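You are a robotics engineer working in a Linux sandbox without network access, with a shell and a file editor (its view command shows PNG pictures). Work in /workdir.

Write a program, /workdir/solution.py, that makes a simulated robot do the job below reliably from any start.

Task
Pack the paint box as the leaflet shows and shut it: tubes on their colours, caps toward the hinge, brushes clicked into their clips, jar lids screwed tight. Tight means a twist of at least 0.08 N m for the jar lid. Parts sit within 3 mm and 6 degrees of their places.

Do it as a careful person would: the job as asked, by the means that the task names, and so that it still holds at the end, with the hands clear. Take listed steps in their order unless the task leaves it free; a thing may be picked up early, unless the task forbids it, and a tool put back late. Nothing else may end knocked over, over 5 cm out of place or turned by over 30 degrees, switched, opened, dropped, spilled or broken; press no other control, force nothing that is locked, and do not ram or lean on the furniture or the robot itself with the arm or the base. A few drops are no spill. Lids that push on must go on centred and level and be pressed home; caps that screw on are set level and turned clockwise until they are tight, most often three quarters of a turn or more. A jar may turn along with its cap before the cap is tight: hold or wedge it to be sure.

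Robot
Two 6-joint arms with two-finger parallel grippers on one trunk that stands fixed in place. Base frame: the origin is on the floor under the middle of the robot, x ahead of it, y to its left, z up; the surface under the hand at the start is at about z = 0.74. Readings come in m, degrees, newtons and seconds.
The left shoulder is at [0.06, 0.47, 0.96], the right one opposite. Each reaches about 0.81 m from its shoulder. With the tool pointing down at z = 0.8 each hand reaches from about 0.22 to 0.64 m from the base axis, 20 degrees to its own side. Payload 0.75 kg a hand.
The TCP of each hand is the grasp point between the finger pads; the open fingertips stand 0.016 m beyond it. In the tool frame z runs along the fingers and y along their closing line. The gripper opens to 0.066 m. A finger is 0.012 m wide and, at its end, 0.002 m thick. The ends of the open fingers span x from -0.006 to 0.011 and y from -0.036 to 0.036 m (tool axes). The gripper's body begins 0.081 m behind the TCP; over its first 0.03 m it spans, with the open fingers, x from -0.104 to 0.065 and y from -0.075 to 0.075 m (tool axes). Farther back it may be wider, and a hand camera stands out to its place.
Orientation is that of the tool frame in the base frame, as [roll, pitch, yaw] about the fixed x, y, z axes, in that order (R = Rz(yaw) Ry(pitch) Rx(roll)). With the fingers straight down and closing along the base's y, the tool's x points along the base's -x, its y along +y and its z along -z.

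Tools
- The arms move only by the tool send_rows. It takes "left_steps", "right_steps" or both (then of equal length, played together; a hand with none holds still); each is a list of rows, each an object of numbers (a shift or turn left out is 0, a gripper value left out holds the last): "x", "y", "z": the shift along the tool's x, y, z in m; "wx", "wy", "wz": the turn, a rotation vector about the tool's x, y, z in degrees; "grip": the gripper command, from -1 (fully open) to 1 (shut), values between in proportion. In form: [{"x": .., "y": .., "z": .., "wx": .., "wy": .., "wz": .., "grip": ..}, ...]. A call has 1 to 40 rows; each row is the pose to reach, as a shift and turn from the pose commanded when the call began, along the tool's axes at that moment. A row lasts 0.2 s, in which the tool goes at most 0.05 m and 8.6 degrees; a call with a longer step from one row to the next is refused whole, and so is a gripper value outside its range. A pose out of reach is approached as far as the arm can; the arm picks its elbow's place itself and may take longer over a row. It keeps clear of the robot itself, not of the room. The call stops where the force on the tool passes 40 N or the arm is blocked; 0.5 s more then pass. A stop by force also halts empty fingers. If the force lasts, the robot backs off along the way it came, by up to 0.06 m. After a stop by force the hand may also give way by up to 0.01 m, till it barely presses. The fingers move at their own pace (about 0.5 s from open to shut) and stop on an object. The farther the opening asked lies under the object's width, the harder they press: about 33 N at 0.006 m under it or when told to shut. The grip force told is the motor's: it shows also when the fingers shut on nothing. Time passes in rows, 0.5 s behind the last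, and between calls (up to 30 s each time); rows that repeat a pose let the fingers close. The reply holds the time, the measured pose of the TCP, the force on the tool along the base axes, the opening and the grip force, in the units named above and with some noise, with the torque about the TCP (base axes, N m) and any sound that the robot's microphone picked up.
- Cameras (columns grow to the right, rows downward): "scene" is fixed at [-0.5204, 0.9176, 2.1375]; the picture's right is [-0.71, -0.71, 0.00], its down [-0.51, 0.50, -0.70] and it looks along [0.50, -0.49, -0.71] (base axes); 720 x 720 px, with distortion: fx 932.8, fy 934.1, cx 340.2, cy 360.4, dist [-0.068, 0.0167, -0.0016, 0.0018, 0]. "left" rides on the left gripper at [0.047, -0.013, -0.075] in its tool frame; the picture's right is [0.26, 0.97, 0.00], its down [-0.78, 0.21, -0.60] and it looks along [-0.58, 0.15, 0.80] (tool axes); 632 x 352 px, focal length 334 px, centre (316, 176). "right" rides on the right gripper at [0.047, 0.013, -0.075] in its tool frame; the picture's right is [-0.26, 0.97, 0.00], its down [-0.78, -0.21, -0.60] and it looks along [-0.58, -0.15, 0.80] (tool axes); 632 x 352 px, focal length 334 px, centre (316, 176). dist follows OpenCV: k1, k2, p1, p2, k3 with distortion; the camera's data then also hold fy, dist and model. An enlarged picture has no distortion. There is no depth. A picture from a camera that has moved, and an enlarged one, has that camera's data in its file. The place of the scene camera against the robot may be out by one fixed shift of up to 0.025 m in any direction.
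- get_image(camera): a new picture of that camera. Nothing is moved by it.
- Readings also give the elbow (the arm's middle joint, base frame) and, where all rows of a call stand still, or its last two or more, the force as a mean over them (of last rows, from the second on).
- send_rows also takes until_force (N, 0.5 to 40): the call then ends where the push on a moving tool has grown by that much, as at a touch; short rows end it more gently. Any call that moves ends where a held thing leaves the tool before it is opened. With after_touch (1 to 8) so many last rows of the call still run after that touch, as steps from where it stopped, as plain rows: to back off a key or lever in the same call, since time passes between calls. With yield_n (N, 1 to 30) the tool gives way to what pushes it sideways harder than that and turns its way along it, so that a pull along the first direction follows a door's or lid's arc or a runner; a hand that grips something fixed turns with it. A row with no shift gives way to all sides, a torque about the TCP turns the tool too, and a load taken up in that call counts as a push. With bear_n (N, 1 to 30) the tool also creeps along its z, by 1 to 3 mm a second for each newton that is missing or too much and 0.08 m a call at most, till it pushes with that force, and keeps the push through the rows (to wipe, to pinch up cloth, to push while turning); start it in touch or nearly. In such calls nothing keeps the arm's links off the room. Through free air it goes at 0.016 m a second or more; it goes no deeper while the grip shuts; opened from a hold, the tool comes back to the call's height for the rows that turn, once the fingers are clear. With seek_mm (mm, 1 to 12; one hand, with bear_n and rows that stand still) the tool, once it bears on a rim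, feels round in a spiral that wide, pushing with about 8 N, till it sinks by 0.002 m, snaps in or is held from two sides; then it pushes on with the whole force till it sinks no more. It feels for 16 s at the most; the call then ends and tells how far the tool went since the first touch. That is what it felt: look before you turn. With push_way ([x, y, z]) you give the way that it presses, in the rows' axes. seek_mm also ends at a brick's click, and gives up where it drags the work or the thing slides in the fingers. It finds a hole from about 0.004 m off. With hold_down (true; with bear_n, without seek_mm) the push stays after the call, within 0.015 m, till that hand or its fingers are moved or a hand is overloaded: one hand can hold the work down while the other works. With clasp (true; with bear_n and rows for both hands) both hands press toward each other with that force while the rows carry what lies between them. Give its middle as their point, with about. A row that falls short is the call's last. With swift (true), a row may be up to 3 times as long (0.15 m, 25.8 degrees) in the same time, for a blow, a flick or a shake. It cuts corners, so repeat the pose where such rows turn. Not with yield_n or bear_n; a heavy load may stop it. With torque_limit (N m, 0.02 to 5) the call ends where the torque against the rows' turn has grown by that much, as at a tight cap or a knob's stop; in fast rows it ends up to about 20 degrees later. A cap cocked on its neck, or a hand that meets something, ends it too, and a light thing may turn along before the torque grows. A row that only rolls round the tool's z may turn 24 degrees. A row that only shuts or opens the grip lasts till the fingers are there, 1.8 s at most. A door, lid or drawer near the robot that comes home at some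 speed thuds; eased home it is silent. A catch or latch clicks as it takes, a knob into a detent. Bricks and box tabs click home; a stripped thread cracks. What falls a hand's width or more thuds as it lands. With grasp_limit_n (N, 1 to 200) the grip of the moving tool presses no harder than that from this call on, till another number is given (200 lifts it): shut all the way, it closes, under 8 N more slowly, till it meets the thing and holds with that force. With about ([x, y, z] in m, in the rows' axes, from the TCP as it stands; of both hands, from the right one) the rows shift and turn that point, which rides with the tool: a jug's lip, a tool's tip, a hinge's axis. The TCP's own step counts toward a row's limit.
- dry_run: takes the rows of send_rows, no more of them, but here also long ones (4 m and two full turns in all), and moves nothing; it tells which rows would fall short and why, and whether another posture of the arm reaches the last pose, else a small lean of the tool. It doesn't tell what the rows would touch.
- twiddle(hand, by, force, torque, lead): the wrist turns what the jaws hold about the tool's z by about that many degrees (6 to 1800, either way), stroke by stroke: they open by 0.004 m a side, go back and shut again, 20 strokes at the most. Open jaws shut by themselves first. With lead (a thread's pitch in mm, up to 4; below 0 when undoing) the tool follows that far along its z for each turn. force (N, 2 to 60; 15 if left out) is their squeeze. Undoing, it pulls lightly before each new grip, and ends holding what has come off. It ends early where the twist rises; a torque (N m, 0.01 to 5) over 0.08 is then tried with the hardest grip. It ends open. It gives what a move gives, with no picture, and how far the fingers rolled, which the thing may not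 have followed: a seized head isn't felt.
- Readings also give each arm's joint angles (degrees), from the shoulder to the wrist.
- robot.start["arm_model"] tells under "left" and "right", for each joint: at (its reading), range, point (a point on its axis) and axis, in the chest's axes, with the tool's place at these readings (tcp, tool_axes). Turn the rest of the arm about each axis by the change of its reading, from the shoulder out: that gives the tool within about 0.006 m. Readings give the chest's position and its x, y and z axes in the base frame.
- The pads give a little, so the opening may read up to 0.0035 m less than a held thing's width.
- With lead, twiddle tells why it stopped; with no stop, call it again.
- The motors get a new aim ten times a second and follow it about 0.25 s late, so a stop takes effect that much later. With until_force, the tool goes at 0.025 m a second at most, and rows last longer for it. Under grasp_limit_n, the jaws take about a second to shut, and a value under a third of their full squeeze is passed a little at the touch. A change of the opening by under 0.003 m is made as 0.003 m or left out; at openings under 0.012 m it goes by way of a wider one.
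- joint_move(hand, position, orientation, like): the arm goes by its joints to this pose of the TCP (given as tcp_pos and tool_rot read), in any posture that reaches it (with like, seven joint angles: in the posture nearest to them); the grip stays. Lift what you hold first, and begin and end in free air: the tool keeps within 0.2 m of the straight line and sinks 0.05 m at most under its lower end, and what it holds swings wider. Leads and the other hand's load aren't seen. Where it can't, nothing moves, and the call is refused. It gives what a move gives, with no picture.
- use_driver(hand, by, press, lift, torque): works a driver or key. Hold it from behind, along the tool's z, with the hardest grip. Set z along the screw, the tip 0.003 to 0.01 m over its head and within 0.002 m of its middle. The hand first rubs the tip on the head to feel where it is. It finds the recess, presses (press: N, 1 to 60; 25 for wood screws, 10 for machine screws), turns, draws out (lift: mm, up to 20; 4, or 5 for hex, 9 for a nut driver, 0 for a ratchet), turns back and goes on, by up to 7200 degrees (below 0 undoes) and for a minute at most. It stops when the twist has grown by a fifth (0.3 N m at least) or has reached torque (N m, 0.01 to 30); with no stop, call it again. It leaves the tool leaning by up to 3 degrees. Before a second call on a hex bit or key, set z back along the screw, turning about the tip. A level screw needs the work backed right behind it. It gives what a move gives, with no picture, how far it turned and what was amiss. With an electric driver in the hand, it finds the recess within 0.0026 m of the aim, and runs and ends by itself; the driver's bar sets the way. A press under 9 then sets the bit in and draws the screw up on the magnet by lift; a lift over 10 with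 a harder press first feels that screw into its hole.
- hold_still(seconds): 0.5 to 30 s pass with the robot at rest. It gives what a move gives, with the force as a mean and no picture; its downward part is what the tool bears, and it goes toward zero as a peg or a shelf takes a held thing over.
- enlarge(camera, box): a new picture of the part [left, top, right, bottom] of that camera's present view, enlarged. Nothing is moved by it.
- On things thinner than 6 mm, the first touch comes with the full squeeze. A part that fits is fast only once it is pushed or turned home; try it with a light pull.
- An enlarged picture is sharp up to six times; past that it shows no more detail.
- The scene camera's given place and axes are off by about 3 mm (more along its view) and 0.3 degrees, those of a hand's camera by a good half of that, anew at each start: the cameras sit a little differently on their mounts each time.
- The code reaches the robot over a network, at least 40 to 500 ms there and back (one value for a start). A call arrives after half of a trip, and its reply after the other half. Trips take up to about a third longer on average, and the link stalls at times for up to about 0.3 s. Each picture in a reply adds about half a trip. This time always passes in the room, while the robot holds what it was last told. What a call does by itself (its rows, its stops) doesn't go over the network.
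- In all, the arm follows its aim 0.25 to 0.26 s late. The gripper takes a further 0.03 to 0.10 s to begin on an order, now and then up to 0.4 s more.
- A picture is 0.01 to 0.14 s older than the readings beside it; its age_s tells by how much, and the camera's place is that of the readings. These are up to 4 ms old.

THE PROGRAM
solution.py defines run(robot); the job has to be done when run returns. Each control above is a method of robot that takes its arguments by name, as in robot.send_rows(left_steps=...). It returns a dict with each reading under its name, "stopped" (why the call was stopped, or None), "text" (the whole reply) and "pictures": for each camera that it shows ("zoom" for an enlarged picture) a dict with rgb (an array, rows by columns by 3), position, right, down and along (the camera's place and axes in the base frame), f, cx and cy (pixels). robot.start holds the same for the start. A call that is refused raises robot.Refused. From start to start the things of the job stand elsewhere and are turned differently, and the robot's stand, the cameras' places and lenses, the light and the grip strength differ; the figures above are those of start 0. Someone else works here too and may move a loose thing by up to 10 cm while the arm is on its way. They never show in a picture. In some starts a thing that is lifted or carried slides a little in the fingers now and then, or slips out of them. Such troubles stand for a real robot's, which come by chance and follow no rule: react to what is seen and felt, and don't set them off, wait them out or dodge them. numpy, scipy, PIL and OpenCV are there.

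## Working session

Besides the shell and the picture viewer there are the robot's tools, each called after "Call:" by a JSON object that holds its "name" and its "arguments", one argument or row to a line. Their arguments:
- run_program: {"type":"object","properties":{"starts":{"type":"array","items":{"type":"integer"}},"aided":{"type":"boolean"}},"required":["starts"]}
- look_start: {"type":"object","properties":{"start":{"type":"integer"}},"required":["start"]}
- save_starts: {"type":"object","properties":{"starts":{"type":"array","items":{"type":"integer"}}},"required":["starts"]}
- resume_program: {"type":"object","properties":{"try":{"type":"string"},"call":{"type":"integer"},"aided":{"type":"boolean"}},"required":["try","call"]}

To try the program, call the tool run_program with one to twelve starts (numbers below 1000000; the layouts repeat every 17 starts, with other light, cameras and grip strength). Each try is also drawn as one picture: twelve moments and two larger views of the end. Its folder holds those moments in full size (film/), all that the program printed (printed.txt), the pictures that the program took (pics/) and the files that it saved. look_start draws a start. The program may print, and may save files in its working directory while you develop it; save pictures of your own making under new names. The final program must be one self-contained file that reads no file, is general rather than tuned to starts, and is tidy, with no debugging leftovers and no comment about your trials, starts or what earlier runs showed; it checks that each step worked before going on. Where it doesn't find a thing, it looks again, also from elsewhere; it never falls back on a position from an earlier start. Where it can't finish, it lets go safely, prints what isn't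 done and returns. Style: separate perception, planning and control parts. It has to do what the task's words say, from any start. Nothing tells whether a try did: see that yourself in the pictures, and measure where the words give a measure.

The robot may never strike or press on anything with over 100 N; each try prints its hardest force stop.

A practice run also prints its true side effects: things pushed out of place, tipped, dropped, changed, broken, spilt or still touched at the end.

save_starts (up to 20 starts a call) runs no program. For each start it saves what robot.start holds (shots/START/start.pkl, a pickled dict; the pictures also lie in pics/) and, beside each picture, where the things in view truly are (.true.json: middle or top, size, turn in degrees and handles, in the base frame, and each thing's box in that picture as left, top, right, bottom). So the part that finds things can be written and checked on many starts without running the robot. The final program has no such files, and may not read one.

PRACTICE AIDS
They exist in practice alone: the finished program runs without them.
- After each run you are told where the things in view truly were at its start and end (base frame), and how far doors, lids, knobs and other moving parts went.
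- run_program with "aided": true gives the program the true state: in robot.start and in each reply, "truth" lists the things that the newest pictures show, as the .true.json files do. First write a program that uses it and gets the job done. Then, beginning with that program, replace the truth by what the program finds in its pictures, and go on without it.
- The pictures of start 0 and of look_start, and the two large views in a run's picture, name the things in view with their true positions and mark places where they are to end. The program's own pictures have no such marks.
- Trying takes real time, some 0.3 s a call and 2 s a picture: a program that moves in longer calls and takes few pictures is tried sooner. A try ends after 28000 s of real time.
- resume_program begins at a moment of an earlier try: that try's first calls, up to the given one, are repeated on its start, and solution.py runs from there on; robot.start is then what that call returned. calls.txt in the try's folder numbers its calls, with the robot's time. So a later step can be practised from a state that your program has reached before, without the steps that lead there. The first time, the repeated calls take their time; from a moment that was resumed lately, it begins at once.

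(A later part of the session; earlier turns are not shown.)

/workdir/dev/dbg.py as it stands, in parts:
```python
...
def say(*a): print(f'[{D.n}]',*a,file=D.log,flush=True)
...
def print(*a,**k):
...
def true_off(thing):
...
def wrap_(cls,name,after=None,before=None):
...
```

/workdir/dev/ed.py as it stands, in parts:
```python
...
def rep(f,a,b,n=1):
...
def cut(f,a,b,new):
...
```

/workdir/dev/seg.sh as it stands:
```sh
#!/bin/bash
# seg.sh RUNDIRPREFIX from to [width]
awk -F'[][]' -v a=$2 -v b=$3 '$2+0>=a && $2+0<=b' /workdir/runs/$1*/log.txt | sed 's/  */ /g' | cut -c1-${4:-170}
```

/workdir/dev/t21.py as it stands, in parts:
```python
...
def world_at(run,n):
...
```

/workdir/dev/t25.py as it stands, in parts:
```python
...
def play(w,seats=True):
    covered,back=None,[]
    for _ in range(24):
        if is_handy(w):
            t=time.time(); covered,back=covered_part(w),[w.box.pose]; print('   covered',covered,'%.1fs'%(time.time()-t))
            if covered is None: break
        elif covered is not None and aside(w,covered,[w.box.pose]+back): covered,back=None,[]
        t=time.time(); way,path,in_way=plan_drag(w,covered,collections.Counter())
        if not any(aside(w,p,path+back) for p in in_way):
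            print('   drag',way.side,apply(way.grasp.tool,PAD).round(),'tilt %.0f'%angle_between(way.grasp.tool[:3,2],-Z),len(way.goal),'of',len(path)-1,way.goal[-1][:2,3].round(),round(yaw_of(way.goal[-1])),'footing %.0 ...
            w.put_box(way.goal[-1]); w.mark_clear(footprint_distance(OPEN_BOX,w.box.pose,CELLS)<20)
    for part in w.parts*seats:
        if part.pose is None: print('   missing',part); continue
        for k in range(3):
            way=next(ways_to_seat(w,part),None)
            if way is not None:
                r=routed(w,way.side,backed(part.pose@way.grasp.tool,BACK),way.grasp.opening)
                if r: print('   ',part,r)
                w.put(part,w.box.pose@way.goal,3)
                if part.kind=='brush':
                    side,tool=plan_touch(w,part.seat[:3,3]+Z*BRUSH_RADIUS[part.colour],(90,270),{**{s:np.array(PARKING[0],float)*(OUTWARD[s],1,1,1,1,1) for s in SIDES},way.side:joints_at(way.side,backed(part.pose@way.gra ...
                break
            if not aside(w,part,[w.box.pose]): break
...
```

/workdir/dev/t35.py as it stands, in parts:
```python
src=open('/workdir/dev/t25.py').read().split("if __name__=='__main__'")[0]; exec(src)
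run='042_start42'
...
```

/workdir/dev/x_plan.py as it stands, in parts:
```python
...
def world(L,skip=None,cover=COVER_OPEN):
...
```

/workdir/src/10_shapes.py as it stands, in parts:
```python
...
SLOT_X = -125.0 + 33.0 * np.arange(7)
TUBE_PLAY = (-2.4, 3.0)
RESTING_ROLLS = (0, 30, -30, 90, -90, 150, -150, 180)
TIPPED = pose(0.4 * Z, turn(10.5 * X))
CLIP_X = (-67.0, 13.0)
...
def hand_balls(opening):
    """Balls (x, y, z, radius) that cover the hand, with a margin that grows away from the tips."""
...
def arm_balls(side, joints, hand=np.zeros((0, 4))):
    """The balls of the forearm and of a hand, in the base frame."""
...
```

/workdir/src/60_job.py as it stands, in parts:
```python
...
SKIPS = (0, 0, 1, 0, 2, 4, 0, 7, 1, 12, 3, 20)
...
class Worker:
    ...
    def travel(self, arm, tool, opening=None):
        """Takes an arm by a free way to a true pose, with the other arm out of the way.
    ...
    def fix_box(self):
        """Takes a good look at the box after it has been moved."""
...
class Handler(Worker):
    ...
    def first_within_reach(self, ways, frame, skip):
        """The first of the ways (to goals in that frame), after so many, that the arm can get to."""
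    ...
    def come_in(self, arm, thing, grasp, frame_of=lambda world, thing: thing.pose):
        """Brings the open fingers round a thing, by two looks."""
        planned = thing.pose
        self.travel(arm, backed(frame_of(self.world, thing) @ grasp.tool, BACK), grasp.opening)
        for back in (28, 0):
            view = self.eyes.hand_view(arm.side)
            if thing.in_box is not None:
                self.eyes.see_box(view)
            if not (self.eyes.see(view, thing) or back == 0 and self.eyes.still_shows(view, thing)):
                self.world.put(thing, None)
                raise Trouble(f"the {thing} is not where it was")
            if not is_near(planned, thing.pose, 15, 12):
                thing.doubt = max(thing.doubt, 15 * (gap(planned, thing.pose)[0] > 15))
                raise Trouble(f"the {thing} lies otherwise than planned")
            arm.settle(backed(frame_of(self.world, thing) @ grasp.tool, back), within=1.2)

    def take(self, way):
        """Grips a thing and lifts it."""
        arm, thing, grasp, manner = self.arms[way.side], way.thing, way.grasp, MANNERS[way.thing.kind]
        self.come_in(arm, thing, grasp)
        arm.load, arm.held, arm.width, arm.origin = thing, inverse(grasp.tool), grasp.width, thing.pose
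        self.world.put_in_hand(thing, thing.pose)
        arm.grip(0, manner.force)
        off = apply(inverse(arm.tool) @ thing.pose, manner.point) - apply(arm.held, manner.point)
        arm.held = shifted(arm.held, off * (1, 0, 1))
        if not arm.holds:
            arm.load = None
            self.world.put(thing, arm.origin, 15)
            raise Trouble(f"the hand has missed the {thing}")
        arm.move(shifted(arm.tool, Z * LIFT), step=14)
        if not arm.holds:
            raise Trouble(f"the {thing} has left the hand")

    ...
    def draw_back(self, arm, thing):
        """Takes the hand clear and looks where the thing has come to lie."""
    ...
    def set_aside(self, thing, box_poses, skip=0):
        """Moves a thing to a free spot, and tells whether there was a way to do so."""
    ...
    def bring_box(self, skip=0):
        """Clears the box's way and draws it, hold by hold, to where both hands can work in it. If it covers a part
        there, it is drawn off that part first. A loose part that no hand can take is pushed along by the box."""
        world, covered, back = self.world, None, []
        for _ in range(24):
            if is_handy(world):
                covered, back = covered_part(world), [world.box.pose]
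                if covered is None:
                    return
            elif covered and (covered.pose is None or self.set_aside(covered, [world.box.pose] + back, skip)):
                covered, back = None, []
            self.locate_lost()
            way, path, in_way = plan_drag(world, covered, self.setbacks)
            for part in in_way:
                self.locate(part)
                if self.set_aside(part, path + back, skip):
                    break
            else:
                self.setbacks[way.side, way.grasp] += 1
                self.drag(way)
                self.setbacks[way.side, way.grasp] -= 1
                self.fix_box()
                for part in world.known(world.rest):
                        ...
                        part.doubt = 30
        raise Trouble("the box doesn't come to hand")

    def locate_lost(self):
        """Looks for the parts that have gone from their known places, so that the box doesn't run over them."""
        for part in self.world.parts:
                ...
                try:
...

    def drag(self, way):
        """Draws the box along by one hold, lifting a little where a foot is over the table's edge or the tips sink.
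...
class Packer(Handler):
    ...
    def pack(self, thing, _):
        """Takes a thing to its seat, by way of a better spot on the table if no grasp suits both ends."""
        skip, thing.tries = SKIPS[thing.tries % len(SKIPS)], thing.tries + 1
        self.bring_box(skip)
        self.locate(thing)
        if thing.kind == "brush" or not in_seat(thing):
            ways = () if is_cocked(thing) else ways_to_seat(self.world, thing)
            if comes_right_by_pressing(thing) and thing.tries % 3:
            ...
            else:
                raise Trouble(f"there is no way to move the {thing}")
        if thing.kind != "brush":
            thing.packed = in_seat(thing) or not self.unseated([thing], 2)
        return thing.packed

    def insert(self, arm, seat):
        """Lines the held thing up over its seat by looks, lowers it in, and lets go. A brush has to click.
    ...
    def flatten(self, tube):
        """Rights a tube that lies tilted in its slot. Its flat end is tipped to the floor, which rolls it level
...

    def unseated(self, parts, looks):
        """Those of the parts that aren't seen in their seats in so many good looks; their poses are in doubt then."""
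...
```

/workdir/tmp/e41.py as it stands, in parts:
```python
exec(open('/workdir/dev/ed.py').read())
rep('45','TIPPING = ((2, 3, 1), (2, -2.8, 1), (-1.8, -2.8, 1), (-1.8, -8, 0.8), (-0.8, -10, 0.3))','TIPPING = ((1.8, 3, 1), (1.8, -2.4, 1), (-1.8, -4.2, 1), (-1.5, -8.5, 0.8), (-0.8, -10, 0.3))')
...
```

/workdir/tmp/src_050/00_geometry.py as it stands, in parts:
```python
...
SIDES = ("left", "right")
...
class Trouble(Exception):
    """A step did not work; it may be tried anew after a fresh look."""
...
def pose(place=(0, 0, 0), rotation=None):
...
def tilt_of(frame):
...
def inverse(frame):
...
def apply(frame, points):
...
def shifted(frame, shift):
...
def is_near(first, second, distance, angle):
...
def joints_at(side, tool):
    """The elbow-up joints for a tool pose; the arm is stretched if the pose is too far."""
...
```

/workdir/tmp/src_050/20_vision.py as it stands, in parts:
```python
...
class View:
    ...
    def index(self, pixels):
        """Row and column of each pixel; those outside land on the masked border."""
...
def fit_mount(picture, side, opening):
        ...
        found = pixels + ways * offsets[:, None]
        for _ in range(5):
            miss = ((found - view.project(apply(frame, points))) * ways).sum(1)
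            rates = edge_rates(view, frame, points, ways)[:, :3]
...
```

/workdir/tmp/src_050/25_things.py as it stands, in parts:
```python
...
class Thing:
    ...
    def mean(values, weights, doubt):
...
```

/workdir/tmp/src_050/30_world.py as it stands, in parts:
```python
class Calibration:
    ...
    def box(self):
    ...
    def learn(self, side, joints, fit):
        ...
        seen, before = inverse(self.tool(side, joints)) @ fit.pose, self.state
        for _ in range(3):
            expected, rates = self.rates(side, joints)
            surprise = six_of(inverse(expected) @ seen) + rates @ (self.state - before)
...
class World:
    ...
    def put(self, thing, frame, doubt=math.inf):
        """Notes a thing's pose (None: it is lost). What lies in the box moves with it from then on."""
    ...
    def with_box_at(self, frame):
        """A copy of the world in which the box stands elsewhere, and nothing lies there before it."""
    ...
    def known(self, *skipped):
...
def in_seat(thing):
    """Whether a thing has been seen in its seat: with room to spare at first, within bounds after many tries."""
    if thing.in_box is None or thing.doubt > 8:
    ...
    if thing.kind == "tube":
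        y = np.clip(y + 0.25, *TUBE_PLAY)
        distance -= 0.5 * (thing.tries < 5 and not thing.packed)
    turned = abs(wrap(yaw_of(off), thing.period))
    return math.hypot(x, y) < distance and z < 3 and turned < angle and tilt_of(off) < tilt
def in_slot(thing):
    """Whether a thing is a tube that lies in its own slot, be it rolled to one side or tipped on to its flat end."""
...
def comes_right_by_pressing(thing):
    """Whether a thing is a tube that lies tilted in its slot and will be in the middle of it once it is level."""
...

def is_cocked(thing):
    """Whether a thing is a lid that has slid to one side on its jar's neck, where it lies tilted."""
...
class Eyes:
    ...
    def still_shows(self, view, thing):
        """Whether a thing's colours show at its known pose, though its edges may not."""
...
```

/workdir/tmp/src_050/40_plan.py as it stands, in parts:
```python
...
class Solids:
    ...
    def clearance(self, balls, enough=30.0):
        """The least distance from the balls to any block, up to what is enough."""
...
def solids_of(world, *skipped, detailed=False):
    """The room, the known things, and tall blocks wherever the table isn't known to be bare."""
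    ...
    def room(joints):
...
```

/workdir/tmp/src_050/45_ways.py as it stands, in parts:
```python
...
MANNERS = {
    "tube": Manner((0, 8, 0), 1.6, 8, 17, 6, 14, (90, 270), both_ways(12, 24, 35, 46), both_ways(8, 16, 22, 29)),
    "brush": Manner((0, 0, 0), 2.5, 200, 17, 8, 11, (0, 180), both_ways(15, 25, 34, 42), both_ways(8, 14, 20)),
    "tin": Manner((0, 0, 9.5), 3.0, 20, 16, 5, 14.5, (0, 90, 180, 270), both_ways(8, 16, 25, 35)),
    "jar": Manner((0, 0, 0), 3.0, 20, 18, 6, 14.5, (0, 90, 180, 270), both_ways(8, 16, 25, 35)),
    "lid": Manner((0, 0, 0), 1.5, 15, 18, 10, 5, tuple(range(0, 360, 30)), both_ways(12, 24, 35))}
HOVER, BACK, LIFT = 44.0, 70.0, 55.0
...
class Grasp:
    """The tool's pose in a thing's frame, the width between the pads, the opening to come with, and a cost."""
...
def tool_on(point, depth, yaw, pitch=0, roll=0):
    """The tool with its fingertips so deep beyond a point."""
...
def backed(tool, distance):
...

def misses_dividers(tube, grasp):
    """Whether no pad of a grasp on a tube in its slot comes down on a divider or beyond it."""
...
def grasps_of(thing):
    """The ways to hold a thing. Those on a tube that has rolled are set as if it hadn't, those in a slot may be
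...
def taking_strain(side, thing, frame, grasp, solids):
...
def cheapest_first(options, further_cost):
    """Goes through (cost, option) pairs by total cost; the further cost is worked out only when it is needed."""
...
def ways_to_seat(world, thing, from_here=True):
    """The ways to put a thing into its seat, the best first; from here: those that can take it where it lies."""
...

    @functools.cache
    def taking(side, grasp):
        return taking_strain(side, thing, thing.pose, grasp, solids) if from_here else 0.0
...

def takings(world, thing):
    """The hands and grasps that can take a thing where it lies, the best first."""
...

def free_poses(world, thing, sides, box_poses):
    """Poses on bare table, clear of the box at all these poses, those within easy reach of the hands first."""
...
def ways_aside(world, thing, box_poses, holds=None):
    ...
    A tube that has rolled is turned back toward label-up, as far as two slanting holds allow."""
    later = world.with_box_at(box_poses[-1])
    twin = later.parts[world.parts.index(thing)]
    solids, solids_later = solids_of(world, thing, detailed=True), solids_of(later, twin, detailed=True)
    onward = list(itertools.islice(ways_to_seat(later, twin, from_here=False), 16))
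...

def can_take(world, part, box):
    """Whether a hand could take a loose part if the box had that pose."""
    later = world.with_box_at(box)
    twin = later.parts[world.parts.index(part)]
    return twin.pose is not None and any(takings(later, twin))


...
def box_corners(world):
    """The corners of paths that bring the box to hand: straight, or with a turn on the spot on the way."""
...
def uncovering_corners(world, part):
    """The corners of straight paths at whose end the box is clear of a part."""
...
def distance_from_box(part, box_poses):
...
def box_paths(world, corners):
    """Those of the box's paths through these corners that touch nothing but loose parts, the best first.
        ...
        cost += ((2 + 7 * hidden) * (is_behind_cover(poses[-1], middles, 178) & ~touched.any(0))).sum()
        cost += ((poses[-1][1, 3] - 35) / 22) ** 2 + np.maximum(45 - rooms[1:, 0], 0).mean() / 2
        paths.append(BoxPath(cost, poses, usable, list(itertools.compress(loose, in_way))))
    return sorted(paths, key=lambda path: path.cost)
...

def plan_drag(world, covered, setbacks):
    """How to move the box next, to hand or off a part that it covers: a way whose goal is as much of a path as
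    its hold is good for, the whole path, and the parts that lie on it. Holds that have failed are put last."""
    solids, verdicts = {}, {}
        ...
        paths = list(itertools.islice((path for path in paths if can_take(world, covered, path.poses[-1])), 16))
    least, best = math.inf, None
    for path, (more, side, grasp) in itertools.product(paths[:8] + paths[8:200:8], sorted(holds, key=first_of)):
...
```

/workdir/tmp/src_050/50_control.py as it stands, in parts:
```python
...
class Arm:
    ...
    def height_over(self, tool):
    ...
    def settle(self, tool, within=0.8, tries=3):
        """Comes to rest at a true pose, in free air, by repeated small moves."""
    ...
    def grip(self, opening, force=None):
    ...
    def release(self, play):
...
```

```bash
cd /workdir; cat > tmp/e1.py <<'EOF'
exec(open('/workdir/dev/ed.py').read())
rep('30','''        y = np.clip(y + 0.25, *TUBE_PLAY)
        distance -= 0.5 * (thing.tries < 5 and not thing.packed)
''','''        x, y = x + 0.25, np.clip(y + 0.25, *TUBE_PLAY)
        distance += 0.4 if thing.packed else -0.6 * (thing.tries < 5)
''')
rep('30','''    """Whether a thing has been seen in its seat: with room to spare at first, within bounds after many tries."""''',
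'''    """Whether a thing has been seen in its seat: with room to spare at first, within bounds at a later look
    or after many tries."""''')
rep('30','''def is_cocked(thing):''','''def lies_flat_in_slot(thing):
    return in_slot(thing) and tilt_of(thing.in_box) <= 4


def is_cocked(thing):''')
rep('10','''TUBE_PLAY = (-2.4, 3.0)
''','''TUBE_PLAY = (-2.4, 3.0)
CAP_MIDDLE, CAP_WIDTH = (0.0, 40.5, 0.0), 13.4
''')
cut('45','def takings(world, thing):','def free_poses','''def takings(world, thing, grasps=None):
    """The hands and grasps that can take a thing where it lies, the best first."""
    solids, grasps = solids_of(world, thing, detailed=True), grasps_of(thing) if grasps is None else grasps
    return cheapest_first([(grasp.cost, (side, grasp)) for side in SIDES for grasp in grasps],
                          lambda option: taking_strain(option[0], thing, thing.pose, option[1], solids))


def cap_holds(world, tube):
    """The hands and grasps that hold a tube in its slot by the cap, beside which the fingers have the most room."""
    manner = MANNERS["tube"]
    grasps = [Grasp(tool_on(CAP_MIDDLE, 1.2, yaw, pitch, roll), CAP_WIDTH, 21, (pitch / 15) ** 2 + (roll / 14) ** 2)
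              for yaw, pitch, roll in itertools.product(manner.yaws, manner.pitches, manner.rolls)]
    return takings(world, tube, [grasp for grasp in grasps if misses_dividers(tube, grasp)])


''')
rep('45','''def can_take(world, part, box):
    """Whether a hand could take a loose part if the box had that pose."""
    later = world.with_box_at(box)
    twin = later.parts[world.parts.index(part)]
    return twin.pose is not None and any(takings(later, twin))
''','''def with_twin(world, part, box):
    """The world as it would be with the box at that pose, and the part in that world."""
    later = world.with_box_at(box)
    return later, later.parts[world.parts.index(part)]


def can_take(world, part, box):
    """Whether a hand could take a loose part if the box had that pose."""
    later, twin = with_twin(world, part, box)
    return twin.pose is not None and any(takings(later, twin))
''')
rep('45','''    later = world.with_box_at(box_poses[-1])
    twin = later.parts[world.parts.index(thing)]
''','''    later, twin = with_twin(world, thing, box_poses[-1])
''')
rep('45','''        cost += ((poses[-1][1, 3] - 35) / 22) ** 2 + np.maximum(45 - rooms[1:, 0], 0).mean() / 2
''','''        best_y = np.interp(poses[-1][0, 3], (370, 450), (35, 0))
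        cost += ((poses[-1][1, 3] - best_y) / 22) ** 2 + np.maximum(45 - rooms[1:, 0], 0).mean() / 2
''')
rep('45','''@functools.cache
def box_grasps():''','''def paths_to_hand(world, covered):
    """The box's paths to where it is worked on, or off a part that it covers."""
    if covered is None:
        return box_paths(world, box_corners(world))
    paths = box_paths(world, uncovering_corners(world, covered))[:60]
    return list(itertools.islice((path for path in paths if can_take(world, covered, path.poses[-1])), 16))


def paths_toward(world, part):
    """The box's free paths to other handy places, at which a part has a good many ways to its seat."""
    paths = box_paths(world, (corners for corners in box_corners(world) if len(corners) == 2))
    return [path for path in paths if not path.in_way and not is_near(path.poses[0], path.poses[-1], 15, 6)
            and any(itertools.islice(ways_to_seat(*with_twin(world, part, path.poses[-1])), 10, None))]


@functools.cache
def box_grasps():''')
rep('45','''def plan_drag(world, covered, setbacks):
    """How to move the box next, to hand or off a part that it covers: a way whose goal is as much of a path as
    its hold is good for, the whole path, and the parts that lie on it. Holds that have failed are put last."""''',
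'''def plan_drag(world, paths, setbacks):
    """How to move the box next, along one of these paths: a way whose goal is as much of the path as its hold
    is good for, the whole path, and the parts that lie on it. Holds that have failed are put last."""''')
cut('45','''    if covered is None:
        paths = box_paths(world, box_corners(world))
    else:''','''    least, best = math.inf, None''','')
rep('60','''            way, path, in_way = plan_drag(world, covered, self.setbacks)
''','''            way, path, in_way = plan_drag(world, paths_to_hand(world, covered), self.setbacks)
''')
cut('60','''                self.setbacks[way.side, way.grasp] += 1''','''        raise Trouble("the box doesn't come to hand")''','''                self.move_box(way)
''')
rep('60','''    def locate_lost(self):''','''    def move_box(self, way):
        """Drags the box and looks where it has got to. A part that it has come close to may have been pushed."""
        self.setbacks[way.side, way.grasp] += 1
        self.drag(way)
        self.setbacks[way.side, way.grasp] -= 1
        self.fix_box()
        for part in self.world.known(self.world.rest):
            if part.in_box is None and distance_from_box(part, way.goal) < 12:
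                part.doubt = 30

    def locate_lost(self):''')
rep('60','''        """Brings the open fingers round a thing, by two looks."""
        planned = thing.pose
        self.travel(arm, backed(frame_of(self.world, thing) @ grasp.tool, BACK), grasp.opening)
        for back in (28, 0):
''','''        """Brings the open fingers round a thing, by two looks. In a slot they first feel whether they get past it."""
        planned, last = thing.pose, 6 * in_slot(thing)
        self.travel(arm, backed(frame_of(self.world, thing) @ grasp.tool, BACK), grasp.opening)
        for back in (28, last):
''')
rep('60','''back == 0 and self.eyes.still_shows(view, thing)):''','''back == last and self.eyes.still_shows(view, thing)):''')
rep('60','''            arm.settle(backed(frame_of(self.world, thing) @ grasp.tool, back), within=1.2)

''','''            tool = frame_of(self.world, thing) @ grasp.tool
            arm.settle(backed(tool, back), within=1.2)
        if last:
            if arm.height_over(backed(tool, last)) > 2.6:
                raise Trouble(f"a finger has come down on the {thing}")
            arm.settle(tool, within=1.2, tries=2)

''')
rep('60','''        """Takes a thing to its seat, by way of a better spot on the table if no grasp suits both ends."""
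        skip, thing.tries = SKIPS[thing.tries % len(SKIPS)], thing.tries + 1
''','''        """Takes a thing to its seat, by way of a better spot on the table if no grasp suits both ends;
        failing that, the box is drawn toward it. A tube that is in its slot already is set right there."""
        world, skip, thing.tries = self.world, SKIPS[thing.tries % len(SKIPS)], thing.tries + 1
''')
cut('60','''            ways = () if is_cocked(thing) else ways_to_seat(self.world, thing)''','''        if thing.kind != "brush":
            thing.packed''','''            ways = () if is_cocked(thing) else ways_to_seat(world, thing)
            if comes_right_by_pressing(thing) and thing.tries % 3:
                self.flatten(thing)
            elif lies_flat_in_slot(thing) and thing.tries % 4 and (hold := next(cap_holds(world, thing), None)):
                self.centre(thing, *hold)
            elif way := self.first_within_reach(ways, world.box.pose, skip):
                self.take(way)
                self.insert(self.arms[way.side], way.goal)
            elif self.set_aside(thing, [world.box.pose], skip):
                return False
            elif in_slot(thing):
                self.flatten(thing)
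            else:
                self.move_box(plan_drag(world, paths_toward(world, thing), self.setbacks)[0])
                return False
''')
rep('60','''    def unseated(self, parts, looks):''','''    def centre(self, tube, side, grasp):
        """Slides a tube that lies flat in its slot to the middle of it, held by its cap."""
        arm, manner = self.arms[side], MANNERS["tube"]
        self.come_in(arm, tube, grasp)
        arm.grip(0, manner.force)
        if abs(arm.opening - grasp.width) > 3.5:
            raise Trouble(f"the hand has missed the cap of the {tube}")
        seat = tube.pose @ inverse(tube.in_box) @ tube.seat
        arm.settle(shifted(seat @ inverse(held_as(arm.tool, tube, grasp, CAP_MIDDLE)), Z * 0.6), within=0.7)
        arm.release(manner.parting)
        self.world.put(tube, seat, 7)
        self.draw_back(arm, tube)

    def unseated(self, parts, looks):''')
rep('60','''        off = apply(inverse(arm.tool) @ thing.pose, manner.point) - apply(arm.held, manner.point)
        arm.held = shifted(arm.held, off * (1, 0, 1))
''','''        arm.held = held_as(arm.tool, thing, grasp, manner.point)
''')
rep('45','''def misses_dividers(tube, grasp):''','''def held_as(tool, thing, grasp, point):
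    """A thing's pose in the frame of a tool that has shut on it near a point; the pads have centred it."""
    held = inverse(grasp.tool)
    return shifted(held, (apply(inverse(tool) @ thing.pose, point) - apply(held, point)) * (1, 0, 1))


def misses_dividers(tube, grasp):''')
rep('60','''        for _ in range(3):
            for group in''','''        for _ in range(5):
            for group in''')
rep('dev/t25.py','plan_drag(w,covered,','plan_drag(w,paths_to_hand(w,covered),')
EOF
python3 tmp/e1.py; grep -n "plan_drag\|'flatten'\|righting\|def wrap\|come_in" dev/dbg.py | head; cat dev/res.py; grep -n "def put\b" -A14 src/30_world.py; grep -n "    def see(" -A32 src/30_world.py
```

```text
60:def wrap_(cls,name,after=None,before=None):
93:wrap_(Packer,'flatten',before=lambda s,t:say('  righting',t),after=lambda r,s,t:say('  righted',true_off(t)))
# res.py run call extra.py : builds solution.py that resumes from a mark
import sys,pickle,zlib,base64,glob,subprocess
m=pickle.load(open(glob.glob(f'/workdir/runs/{sys.argv[1]}*')[0]+'/marks.pkl','rb'))[int(sys.argv[2])]
open('/workdir/tmp/state.py','w').write(f"D.resume={base64.b64encode(zlib.compress(pickle.dumps(m)))!r}\n")
subprocess.run(['/workdir/dev/mk.sh','dev/dbg.py','tmp/state.py']+sys.argv[3:])
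123:    def put(self, thing, frame, doubt=math.inf):
124-        """Notes a thing's pose (None: it is lost). What lies in the box moves with it from then on."""
125-        thing.last = thing.last if thing.pose is None else thing.pose
126-        thing.pose, thing.doubt, thing.in_box = frame, doubt, None
127-        thing.packed &= frame is not None
128-        if frame is not None and (np.abs(apply(inverse(self.box.pose), frame[:3, 3])[:2]) < BOX_HALF).all():
129-            thing.in_box = inverse(self.box.pose) @ frame
130-        elif doubt < 15:
131-            near = footprint_distance(thing.shape, frame, CELLS) < 24
132-            self.unseen[near] = 0
133-            self.mark_clear(near)
134-
135-    def put_in_hand(self, thing, frame):
136-        thing.pose, thing.doubt, thing.in_box, thing.packed, thing.strokes = frame, math.inf, None, False, 0
137-
474:    def see(self, view, thing):
475-        """Whether the thing is found at or near its known pose, which is then brought up to date."""
476-        guess, level = thing.pose, self.world.level_of(thing, thing.pose)
477-        turns = 8 if thing.period > 1 else 0.1
478-        if level is None:
479-            spread = spread_of((8, 8, 2, 3, 3, turns))
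480-        else:
481-            rise = 1.5 if thing.kind == "lid" and thing.in_box is not None else 0.1
482-            guess = resting(levelled(guess, level), resting_roll(thing))
483-            spread = spread_of((8, 8, rise, 0.2, 0.2, turns))
484-        slack = np.array([5, 5, 5 * (thing.period > 1)])
485-        rating, frame = self.confirm(view, thing, guess, spread, slack)
486-        if rating < FAIR or thing.doubt >= 8:
487-            reach = 14 + 1.5 * min(thing.doubt, 30)
488-            _, found = match_colours(view, thing, levelled(guess), (reach, reach, 16), self.world.bodies(thing))
489-            guess, slack = found @ inverse(levelled(guess)) @ guess, slack + 4 * Y * (thing.kind == "tube")
490-            rating, frame = max(self.confirm(view, thing, guess, spread, slack), (rating, frame), key=first_of)
491-        if rating >= FAIR:
492-            self.world.put(thing, frame, self.doubt_in(view, thing, frame))
493-        return rating >= FAIR
494-
495-    def seek(self, view, thing):
496-        """Whether the thing is found anywhere on the table in this view."""
497-        world = self.world
498-        covered = OPEN_BOX if thing.kind == "brush" else BOX
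499-        cells = world.on_table(CELLS, 30) & (footprint_distance(covered, world.box.pose, CELLS) > 0)
500-        rivals = [other for other in world.known(thing) if "brush" not in (other.kind, thing.kind)]
501-        for other in rivals:
502-            cells &= footprint_distance(other.shape, other.pose, CELLS) > 0
503-        if view.side is not None:
504-            cells &= norm(at_level(CELLS, TABLE) - view.eye) < 620
505-        spread = spread_of((8, 8, 0.5, 0.3, 0.3, 8 if thing.period > 1 else 0.1))
506-        level = TABLE + thing.height + REST_HEIGHT * (thing.kind == "brush")
```

```bash
cd /workdir; cat >> dev/dbg.py <<'EOF'
wrap_(Packer,'centre',before=lambda s,t,side,g:say('  centring',t,side,(t.in_box@g.tool)[:3,2].round(2),true_off(t)),after=lambda r,s,t,*a:say('  centred',true_off(t)))
EOF
tail -25 dev/dbg.py | cut -c1-200; cat dev/r0.py; echo "D.tmax=520" > dev/short.py; python3 dev/res.py 050_start77 189 dev/short.py dev/r0.py; cat > dev/t49.py <<'EOF'
src=open('/workdir/dev/t21.py').read().split("if __name__")[0]; exec(src)
np.set_printoptions(precision=1,suppress=True,linewidth=200)
w=world_at('050_start76',488); t=time.time(); P=paths_toward(w,w.parts[9]); print(time.time()-t,[(p.poses[-1][:2,3],round(p.cost,1)) for p in P])
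way,_,_=plan_drag(w,P,collections.Counter()); print(way.side,way.goal[-1][:2,3],len(way.goal))
for run,n,k in (('050_start77',189,0),('050_start78',898,0),('050_start69',253,1),('050_start69',337,4)):
    w=world_at(run,n); t=w.parts[k]; S=solids_of(w,t,detailed=True); print(run,(inverse(t.seat)@t.in_box)[:3,3])
    for side,g in itertools.islice(cap_holds(w,t),4):
        tool=t.pose@g.tool; q=joints_at(side,tool); B=arm_balls(side,q,hand_balls(g.opening))
        c=np.array([S.clearance(b[None],3.0) for b in B]); j=c.argmin()
        print(side,'axis',(t.in_box@g.tool)[:3,2].round(2)*57,'open %.1f cost %.1f room %.1f'%(g.opening,g.cost,c.min()),'at',apply(inverse(w.box.pose),B[j,:3])-t.seat[:3,3])
EOF
python3 dev/t49.py
```

```text
wrap_(Worker,'survey',lambda r,s,*a:say('  surveyed edge',s.world.edge,'box',s.world.box.pose[:2,3],*[f'{t}:{t.doubt:.0f}' for t in s.world.parts],s.world.rest.pose is not None))
_wi=Worker.__init__
def _dwi(s,robot):
    if D.resume and 'left_tcp_pos' not in robot.start: robot.start.update(pickle.loads(zlib.decompress(base64.b64decode(D.resume)))['readings'])
    if D.resume: robot.start['pictures']={'scene':dict(pickle.loads(zlib.decompress(base64.b64decode(D.resume)))['scene'],rgb=np.zeros((720,720,3),'u1'))}
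    _wi(s,robot); D.w=s; D.tstart=robot.start['time']
    if D.resume: restore(s)
Worker.__init__=_dwi
def dsave():
    pickle.dump(D.snaps,open('snaps.pkl','wb')); pickle.dump(D.marks,open('marks.pkl','wb')); print('calls',D.n,'pics',D.pic,'real %.0f cpu %.0f'%(time.time()-D.t0,time.process_time()),'sim',D.w.link.
_rec=Handler.recover
def _drec(s):
    try: return _rec(s)
    except Exception as e: say('PRINT recover failed',repr(e),traceback.format_exc(limit=-3).replace('\n',' ')[-300:]); raise
Handler.recover=_drec
def _ti(s,arm,tool):
    D.tip=tool; say('  tip_in')
wrap_(Packer,'tip_in',lambda r,s,arm,tool:say('  lowered',r,apply(arm.tool,PAD)-apply(tool,PAD)),before=_ti)
wrap_(Arm,'height_over',lambda r,s,tool:say('     height',apply(s.tool,PAD)-apply(tool,PAD)))
wrap_(Eyes,'follow_box',lambda r,s,*a:say('  follow_box',r,'err',err(s.world.box,s.world.box.pose)))
wrap_(Eyes,'still_shows',lambda r,s,v,t:say('  still_shows',r,t))
D.tmax=2600
if 0: pass
wrap_(Arm,'is_astray',lambda r,s:r and say('PRINT astray',joints_at(s.side,s.aim)-s.joints-s.lag.at(s.joints)))
wrap_(Packer,'centre',before=lambda s,t,side,g:say('  centring',t,side,(t.in_box@g.tool)[:3,2].round(2),true_off(t)),after=lambda r,s,t,*a:say('  centred',true_off(t)))
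_run=run
def run(robot):
    if D.resume: Packer.begin=lambda s,c:True
    try: _run(robot)
    except Cap: print('CAPPED')
    finally: dsave()
4.973591566085815 [(array([455.,   0.]), np.float64(6.3)), (array([455., -20.]), np.float64(7.1)), (array([440.,   0.]), np.float64(11.9)), (array([440.,  20.]), np.float64(13.0)), (array([440., -20.]), np.float64(13.1))]
right [455.   0.] 2
050_start77 [ 1.2  2.4 -0. ]
left axis [-16.   -0.  -54.7] open 21.0 cost 1.3 room -0.0 at [14.9 37.1 -2.1]
left axis [-16.   -0.  -54.7] open 21.0 cost 1.3 room -0.0 at [14.9 37.1 -2.1]
left axis [ -8.   -0.  -56.4] open 21.0 cost 0.3 room -1.1 at [-15.4  50.9  15.3]
left axis [ -8.   -0.  -56.4] open 21.0 cost 0.3 room -1.1 at [-15.4  52.5  15.3]
050_start78 [ 0.8  1.6 -0. ]
left axis [-16.   -0.  -54.7] open 21.0 cost 1.3 room 0.4 at [14.5 36.4 -2.1]
left axis [-16.   -0.  -54.7] open 21.0 cost 1.3 room 0.4 at [14.5 36.3 -2.1]
left axis [-15.4 -12.  -53.6] open 21.0 cost 1.9 room -0.7 at [16.1 49.4 -0.9]
left axis [ -8.   -0.  -56.4] open 21.0 cost 0.3 room -1.6 at [-15.9  50.1  15.2]
050_start69 [ 1.7 -0.  -0. ]
left axis [ 16.   -1.1 -54.7] open 21.0 cost 1.3 room 2.2 at [14.9 45.   1.7]
left axis [ 16.   -1.1 -54.7] open 21.0 cost 1.3 room 1.8 at [-13.9  49.7   3.8]
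left axis [ 16.   10.8 -53.6] open 21.0 cost 1.9 room 1.3 at [14.6 34.9  0.7]
left axis [ 16.   10.8 -53.6] open 21.0 cost 1.9 room 1.4 at [14.6 35.4  0.8]
050_start69 [ 1.7  0.7 -0. ]
left axis [ 16.   -0.6 -54.7] open 21.0 cost 1.3 room 2.2 at [-14.3  49.4   3.8]
left axis [ 16.   -0.6 -54.7] open 21.0 cost 1.3 room 1.2 at [-14.3  50.4   3.8]
left axis [ 16.   10.8 -53.6] open 21.0 cost 1.9 room 1.5 at [14.3 36.3  0.8]
left axis [ 16.   10.8 -53.6] open 21.0 cost 1.9 room 1.4 at [14.3 35.8  0.7]
```

Call:
{"name": "resume_program", "arguments": {
  "try": "050_start77",
  "call": 189,
  "aided": true
}}

```text
start 77: the program ran to its end; ended at 895 s after 303 calls; force stops 0; side effects: pochade white broken; picture: runs/051_start77/film.png
truly, at the start (base frame, m): paint box middle [0.544, 0.07, 0.758], turned 87.0 degrees; white paint tube middle [0.653, 0.32, 0.749], turned 78.0 degrees; yellow paint tube middle [0.374, 0.274, 0.749], turned 82.0 degrees; orange paint tube middle [0.536, 0.319, 0.749], turned 125.0 degrees; red paint tube middle [0.55, 0.517, 0.749], turned -119.0 degrees; purple paint tube middle [0.367, 0.511, 0.749], turned 135.0 degrees; blue paint tube middle [0.372, 0.356, 0.749], turned 96.0 degrees; green paint tube middle [0.506, 0.427, 0.749], turned 96.0 degrees; wax jar middle [0.324, -0.18, 0.758], turned 148.0 degrees; wax jar middle [0.59, -0.365, 0.758], turned 107.0 degrees; tack tin middle [0.368, -0.316, 0.759], turned 117.0 degrees; red paint brush middle [0.492, -0.252, 0.756], turned -8.0 degrees; blue paint brush middle [0.502, -0.186, 0.756], turned -8.0 degrees; black paint brush middle [0.497, -0.219, 0.757], turned -8.0 degrees; jar lid middle [0.348, -0.248, 0.745], turned 91.0 degrees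; jar lid middle [0.363, -0.397, 0.745], turned 45.0 degrees
truly, at the end (base frame, m): paint box middle [0.382, 0.046, 0.758], turned -88.0 degrees; white paint tube middle [0.338, 0.166, 0.757], turned -91.0 degrees; yellow paint tube middle [0.339, 0.136, 0.757], turned -88.0 degrees; orange paint tube middle [0.34, 0.103, 0.757], turned -88.0 degrees; red paint tube middle [0.342, 0.07, 0.757], turned -87.0 degrees; wax jar middle [0.324, -0.18, 0.758], turned 148.0 degrees; wax jar middle [0.59, -0.365, 0.758], turned 107.0 degrees; tack tin middle [0.368, -0.316, 0.759], turned 117.0 degrees; red paint brush middle [0.492, -0.252, 0.756], turned -8.0 degrees; blue paint brush middle [0.502, -0.186, 0.756], turned -8.0 degrees; black paint brush middle [0.497, -0.219, 0.757], turned -8.0 degrees; jar lid middle [0.348, -0.248, 0.745], turned 91.0 degrees; jar lid middle [0.363, -0.397, 0.745], turned 45.0 degrees; paint box lid middle [0.552, 0.051, 0.879], turned to 105.0 degrees (shut 0.0, open 105.0); brush rest middle [0.497, -0.219, 0.748], turned -98.0 degrees
truly, parts that move: paint box lid turns from 0 (shut) to 105 (open) degrees: 105 at the start, 105 to 105 on the way, 105 at the end
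CAPPED
calls 492 pics 84 real 787 cpu 84 sim 894.6
```

```bash
cd /workdir; dev/seg.sh 051_start77 0 999 190 | grep -v "boxfit" | awk '/pack yellow/{exit} {print}' | head -120
```

```text
[189] ===== pack white tube 0 t=370 real=296
[192] ok white tube sup 0.77 n 132 col 0.76 sh 1.00 [339.5 166.3 757.5] err [-1.5 0.3 0.5 0.5] 0 0.2584293516514492
[192] ok white tube sup 0.77 n 132 col 0.76 sh 1.00 [339.5 166.3 757.5] err [-1.5 0.3 0.5 0.5] 0 0.2584293516514492
[192] centring white tube left [-0.3 -0. -1. ] [ 1.6 2.4 -0.5 0. ] tilt 0
[194] NO white tube sup 0.58 n 77 col 0.60 sh 0.19 [339.5 166.4 757.5] err [-1.5 0.4 0.5 0.5] 0 None
[194] NO white tube sup 0.59 n 78 col 0.64 sh 0.23 [344.5 166.6 757.5] err [3.5 0.6 0.5 0.5] 0 None
[194] PRINT Trying anew: the white tube is not where it was.
[194] recover ine 2813, in pack self.centre(thing, *hold) ~~~~~~~~~~~^^^^^^^^^^^^^^ File "solution.py", line 3137, in g r=f(s,*a,**k) File "solution.py", line 2933, in centre self.come_in(ar
[197] ===== pack white tube 1 t=382 real=309
[199] NO white tube sup 0.18 n 22 col 0.51 sh 0.67 [285.8 196. 749.3] err [-55.2 30. -7.7 111.3] 0 None
[199] seek_in_box white tube True [-2.4 0.6 4.5 0.5]
[201] take white tube left [345.2 166.5 757.5] tilt 22 [-52. 43. 84. 13. 71. -61.]
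[203] ok white tube sup 0.95 n 84 col 0.73 sh 0.43 [338.9 166.2 758.2] err [-2.1 0.2 1.2 1.6] 0 4.397852307096073
[205] settled [-0.1 0.5 -0.3] 0.1
[206] ok white tube sup 0.96 n 108 col 0.72 sh 0.59 [339.2 166.5 757.5] err [-1.8 0.5 0.5 0.5] 0 None
[209] settled [ 1.5 -3.2 6.2] 1.0
[210] grip 0.0 -> 16.6
[211] ! send_rows ['stopped in row 5 (left hand): the held thing left the tool; the commanded pose is now the measured one']
[211] PRINT Trying anew: stopped in row 5 (left hand): the held thing left the tool; the commanded pose is now the measured one.
[211] recover path, step=max(step, 25), **options) ~~~~~~~~~~~^^^^^^^^^^^^^^^^^^^^^^^^^^^^^^^^^^^^^ File "solution.py", line 2264, in follow reply = self.send(aims + aims[-1:], opening, **op
[212] grip 8.0 -> 8.0
[216] ===== pack white tube 2 t=418 real=347
[218] seek_in_box white tube True [-1.9 0.4 -1.9 0.9]
[220] aside white tube
[221] take white tube left [344.9 170.6 757.5] tilt 60 [-58. 43. 88. 26. 71. 109.]
[223] ok white tube sup 0.88 n 104 col 0.68 sh 0.82 [342.5 171.9 756.3] err [ 1.5 1.9 -0.7 0.5] -27 -20.85654319801784
[224] settled [ 0.3 -0.1 0.2] 0.6
[225] ok white tube sup 0.89 n 196 col 0.73 sh 0.89 [339.2 170.3 757.7] err [-1.8 0.3 0.7 0.5] -28 -25.107247677574723
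[228] settled [-0.8 -7.5 8.6] 1.3
[229] grip 0.0 -> 13.1
[229] PRINT Trying anew: the hand has missed the white tube.
[229] recover Traceback (most recent call last): File "solution.py", line 3137, in g r=f(s,*a,**k) File "solution.py", line 2658, in set_aside self.take(way) ~~~~~~~~~^^^^^ File "solution.py
[230] grip 21.1 -> 21.1
[234] ===== pack white tube 3 t=453 real=385
[236] ok white tube sup 0.85 n 117 col 0.69 sh 1.00 [338.6 170.8 757.5] err [-2.4 -0.2 0.5 1.1] -30 -29.832690691737046
[236] ok white tube sup 0.85 n 117 col 0.69 sh 1.00 [338.6 170.8 757.5] err [-2.4 -0.2 0.5 1.1] -30 -29.832690691737046
[236] take white tube left [338.6 170.8 757.5] tilt 46 [-51. 38. 92. 10. 64. -60.]
[238] ok white tube sup 0.97 n 64 col 0.77 sh 0.58 [338.3 170.1 757.5] err [-2.7 -0.9 0.5 1. ] -30 -25.621566409723417
[241] settled [-1. 2.9 -2. ] 0.2
[242] ok white tube sup 0.94 n 94 col 0.80 sh 0.67 [337.8 170.5 757.5] err [-3.2 -0.5 0.5 1.1] -30 -24.028382274103627
[243] settled [1.2 0.2 0. ] 0.5
[243] height [1.2 0.2 0. ]
[245] settled [-1.1 -1.7 -0.2] 0.3
[246] grip 0.0 -> 17.6
[250] held 0.94 127 [-3. 0.9 3.9 0.1 -0.3 -1.3] est [-3.6 4.4 39.7 1. ] true [-1.4 2.5 41.5 0. ] tilt 6
[251] settled [ 0.2 -0.1 -0.6] 0.2
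[252] held 0.89 132 [-0.3 -0. 0.2 0.1 -0.1 0.2] est [ 0.1 0.7 20.4 0. ] true [ 2.5 -1.6 21.5 -1. ] tilt 5
[255] settled [-0.5 0.4 -0.3] 0.2
[256] height [-0.3 -1. -0.5]
[257] settled [-0.4 -0.5 -0.4] 0.1
[257] lowered True [-0.4 -0.5 2.7]
[258] grip 23.3 -> 22.7
[259] released [-0.6 -2.5 -0.5 1. ] tilt 29
[262] ok white tube sup 0.96 n 78 col 0.64 sh 0.58 [333.4 166.3 757.5] err [-2.6 -2.7 0.5 1.9] 0 None
[264] ok white tube sup 0.79 n 126 col 0.66 sh 1.00 [334.1 168.4 757.5] err [-1.9 -0.6 0.5 0.7] -30 -30.171398217067182
[266] ok white tube sup 0.76 n 119 col 0.70 sh 1.00 [334.4 169.2 757.5] err [-1.6 0.2 0.5 0.5] -30 -30.42156930698188
[266] packed white tube False (array([ 1.5, -3.3, -0. , 2.3]), 0) true [-0.6 -2.5 -0.5 1. ] tilt 29
```

```bash
cd /workdir; python3 dev/pics.py 051_start77 194 203 206 2>&1 | tail -2; grep -n "def seek_in_box" -A42 src/30_world.py; grep -n "def confirm" -A28 src/30_world.py;  grep -n "def still_shows" -A12 src/30_world.py; grep -n "def doubt_in" -A12 src/30_world.py
```

```text
519:    def seek_in_box(self, view, thing, least):
520-        """Whether the thing is found, with at least that rating, in its seat or astray in or on the box."""
521-        world, spread = self.world, spread_of((8, 8, 6, 10, 10, 8 if thing.period > 1 else 0.1))
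522-        slack, others = (4, 4, 5 * (thing.period > 1)), self.world.bodies(thing)
523-        guesses = [(1.0, world.box.pose @ thing.seat)]
524-        cells = footprint_distance(BOX_HULL, world.box.pose, CELLS) < 10
525-        for rise in (12, 30):
526-            guesses += search(view, thing, cells, TABLE + rise + thing.height, others, 3, "floor")
527-        ratings = [self.rate(view, thing, guess, spread, slack) for score, guess in guesses if score > 0.33]
528-        rating, frame = max(ratings, key=first_of)
529-        if rating < least:
530-            return False
531-        world.put(thing, frame, 12)
532-        return True
533-
534-    def see_bare_table(self, view):
535-        """Notes where the table is bare; gives the cells that the view shows and those of them that are bare."""
536-        points, box = at_level(CELLS, TABLE), self.world.box.pose
537-        rows, columns = view.index(view.project(points))
538-        shown = (view.free[rows, columns] > 0) & (norm(points - view.eye) < (750 if view.side else math.inf))
539-        hiding = [(BOX_HULL, box), (COVER_HULL, box @ cover_at(self.world.cover))]
540-        shown[shown] = cast_into(view.eye, unit(points[shown] - view.eye), hiding)[3] < 0
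541-        bare = shown & (view.likeness()[COLOUR["table"], rows, columns] > 0.4)
542-        self.world.note_table(shown, bare)
543-        return shown, bare
544-
545-    def take_stock(self, view):
546-        """Looks for everything in a view from high up. Small patches amid bare table stay worth another look."""
547-        world = self.world
548-        if view.side is not None:
549-            self.see_box(view)
550-        shown, bare = self.see_bare_table(view)
551-        for thing in world.parts:
552-            if thing.pose is None:
553-                self.seek(view, thing)
554-            elif thing.in_box is None and thing.doubt > 12 and self.doubt_in(view, thing, thing.pose) < thing.doubt:
555-                if not self.see(view, thing):
556-                    world.put(thing, None)
557-                    self.seek(view, thing)
558-        if world.rest.pose is None:
559-            world.put_rest()
560-        inner = ndimage.binary_erosion(shown, iterations=4)
561-        world.unseen[inner] *= np.where(ndimage.binary_closing(bare, iterations=10), 0.6, 0.04)[inner]
432:    def confirm(self, view, thing, guess, spread, slack):
433-        """Rates the thing near the guess, where it may lie the other way round, and a tube may have rolled."""
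434-        rating, frame = self.rate(view, thing, guess, spread, slack)
435-        if thing.period == 360 and 0 < rating < 1.6:
436-            other_rating, other = self.rate(view, thing, frame @ HALF_TURN, spread, slack)
437-            if other_rating > rating + 0.15 * (thing.in_box is not None):
438-                rating, frame = other_rating, other
439-        if thing.kind == "tube" and norm(guess[:3, 3] - view.eye) < (280 if rating else 320):
440-            return self.best_roll(view, thing, frame if rating else guess, spread, slack)
441-        return rating, frame
442-
443-    def best_roll(self, view, tube, frame, spread, slack):
444-        """Rates a tube on each of the sides that it can rest on, and picks one by its outline, its label and its
445-        last known roll. In the box a wall may hide the label."""
446-        level = levelled(frame, self.world.level_of(tube, frame))
447-        fits = [self.rate(view, tube, resting(level, roll), spread, slack) for roll in RESTING_ROLLS[:4]]
448-        rating, tipped = self.rate(view, tube, level @ TIPPED, spread, slack)
449-        fits.append((max(rating - 0.12 * (not in_slot(tube)), 0), tipped))
450-        label = label_roll(view, max(fits, key=first_of)[1])
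451-        overturned = label == 180 and footprint_distance(BOX_HULL, self.world.box.pose, frame[:2, 3]) > 0
452-        likely, weight = (roll_of(frame), 0.1) if label in (None, 180) else (label, 0.3)
453-
454-        def merit(fit):
455-            off = roll_of(fit[1]) - likely
456-            ruled_out = fit[0] == 0 or (overturned and abs(roll_of(fit[1])) < 60)
457-            return fit[0] - weight * min(abs(wrap(off, 180)) / 30, 1.3) ** 2 - abs(wrap(off)) / 1e4 - 9 * ruled_out
458-        return max(fits + [(rating, rolled(each, 180)) for rating, each in fits], key=merit)
459-
460-    def share_shown(self, view, thing, frame):
463:    def still_shows(self, view, thing):
464-        """Whether a thing's colours show at its known pose, though its edges may not."""
465-        score, share = colour_score(view, thing, thing.pose, self.world.bodies(thing))
466-        return score > 0.42 and share > 0.4
467-
468-    def doubt_in(self, view, thing, frame):
469-        """How far off a pose found in this view may be; a thing that is partly hidden may be misread."""
470-        far = norm(frame[:3, 3] - view.eye)
471-        hidden = max(0.0, 0.85 - self.share_shown(view, thing, frame))
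472-        return (12.0 if view.side is None else 1.0 + far / 80) + hidden * (far > 220) * 90
473-
474-    def see(self, view, thing):
475-        """Whether the thing is found at or near its known pose, which is then brought up to date."""
468:    def doubt_in(self, view, thing, frame):
469-        """How far off a pose found in this view may be; a thing that is partly hidden may be misread."""
470-        far = norm(frame[:3, 3] - view.eye)
471-        hidden = max(0.0, 0.85 - self.share_shown(view, thing, frame))
472-        return (12.0 if view.side is None else 1.0 + far / 80) + hidden * (far > 220) * 90
473-
474-    def see(self, view, thing):
475-        """Whether the thing is found at or near its known pose, which is then brought up to date."""
476-        guess, level = thing.pose, self.world.level_of(thing, thing.pose)
477-        turns = 8 if thing.period > 1 else 0.1
478-        if level is None:
479-            spread = spread_of((8, 8, 2, 3, 3, turns))
480-        else:
```

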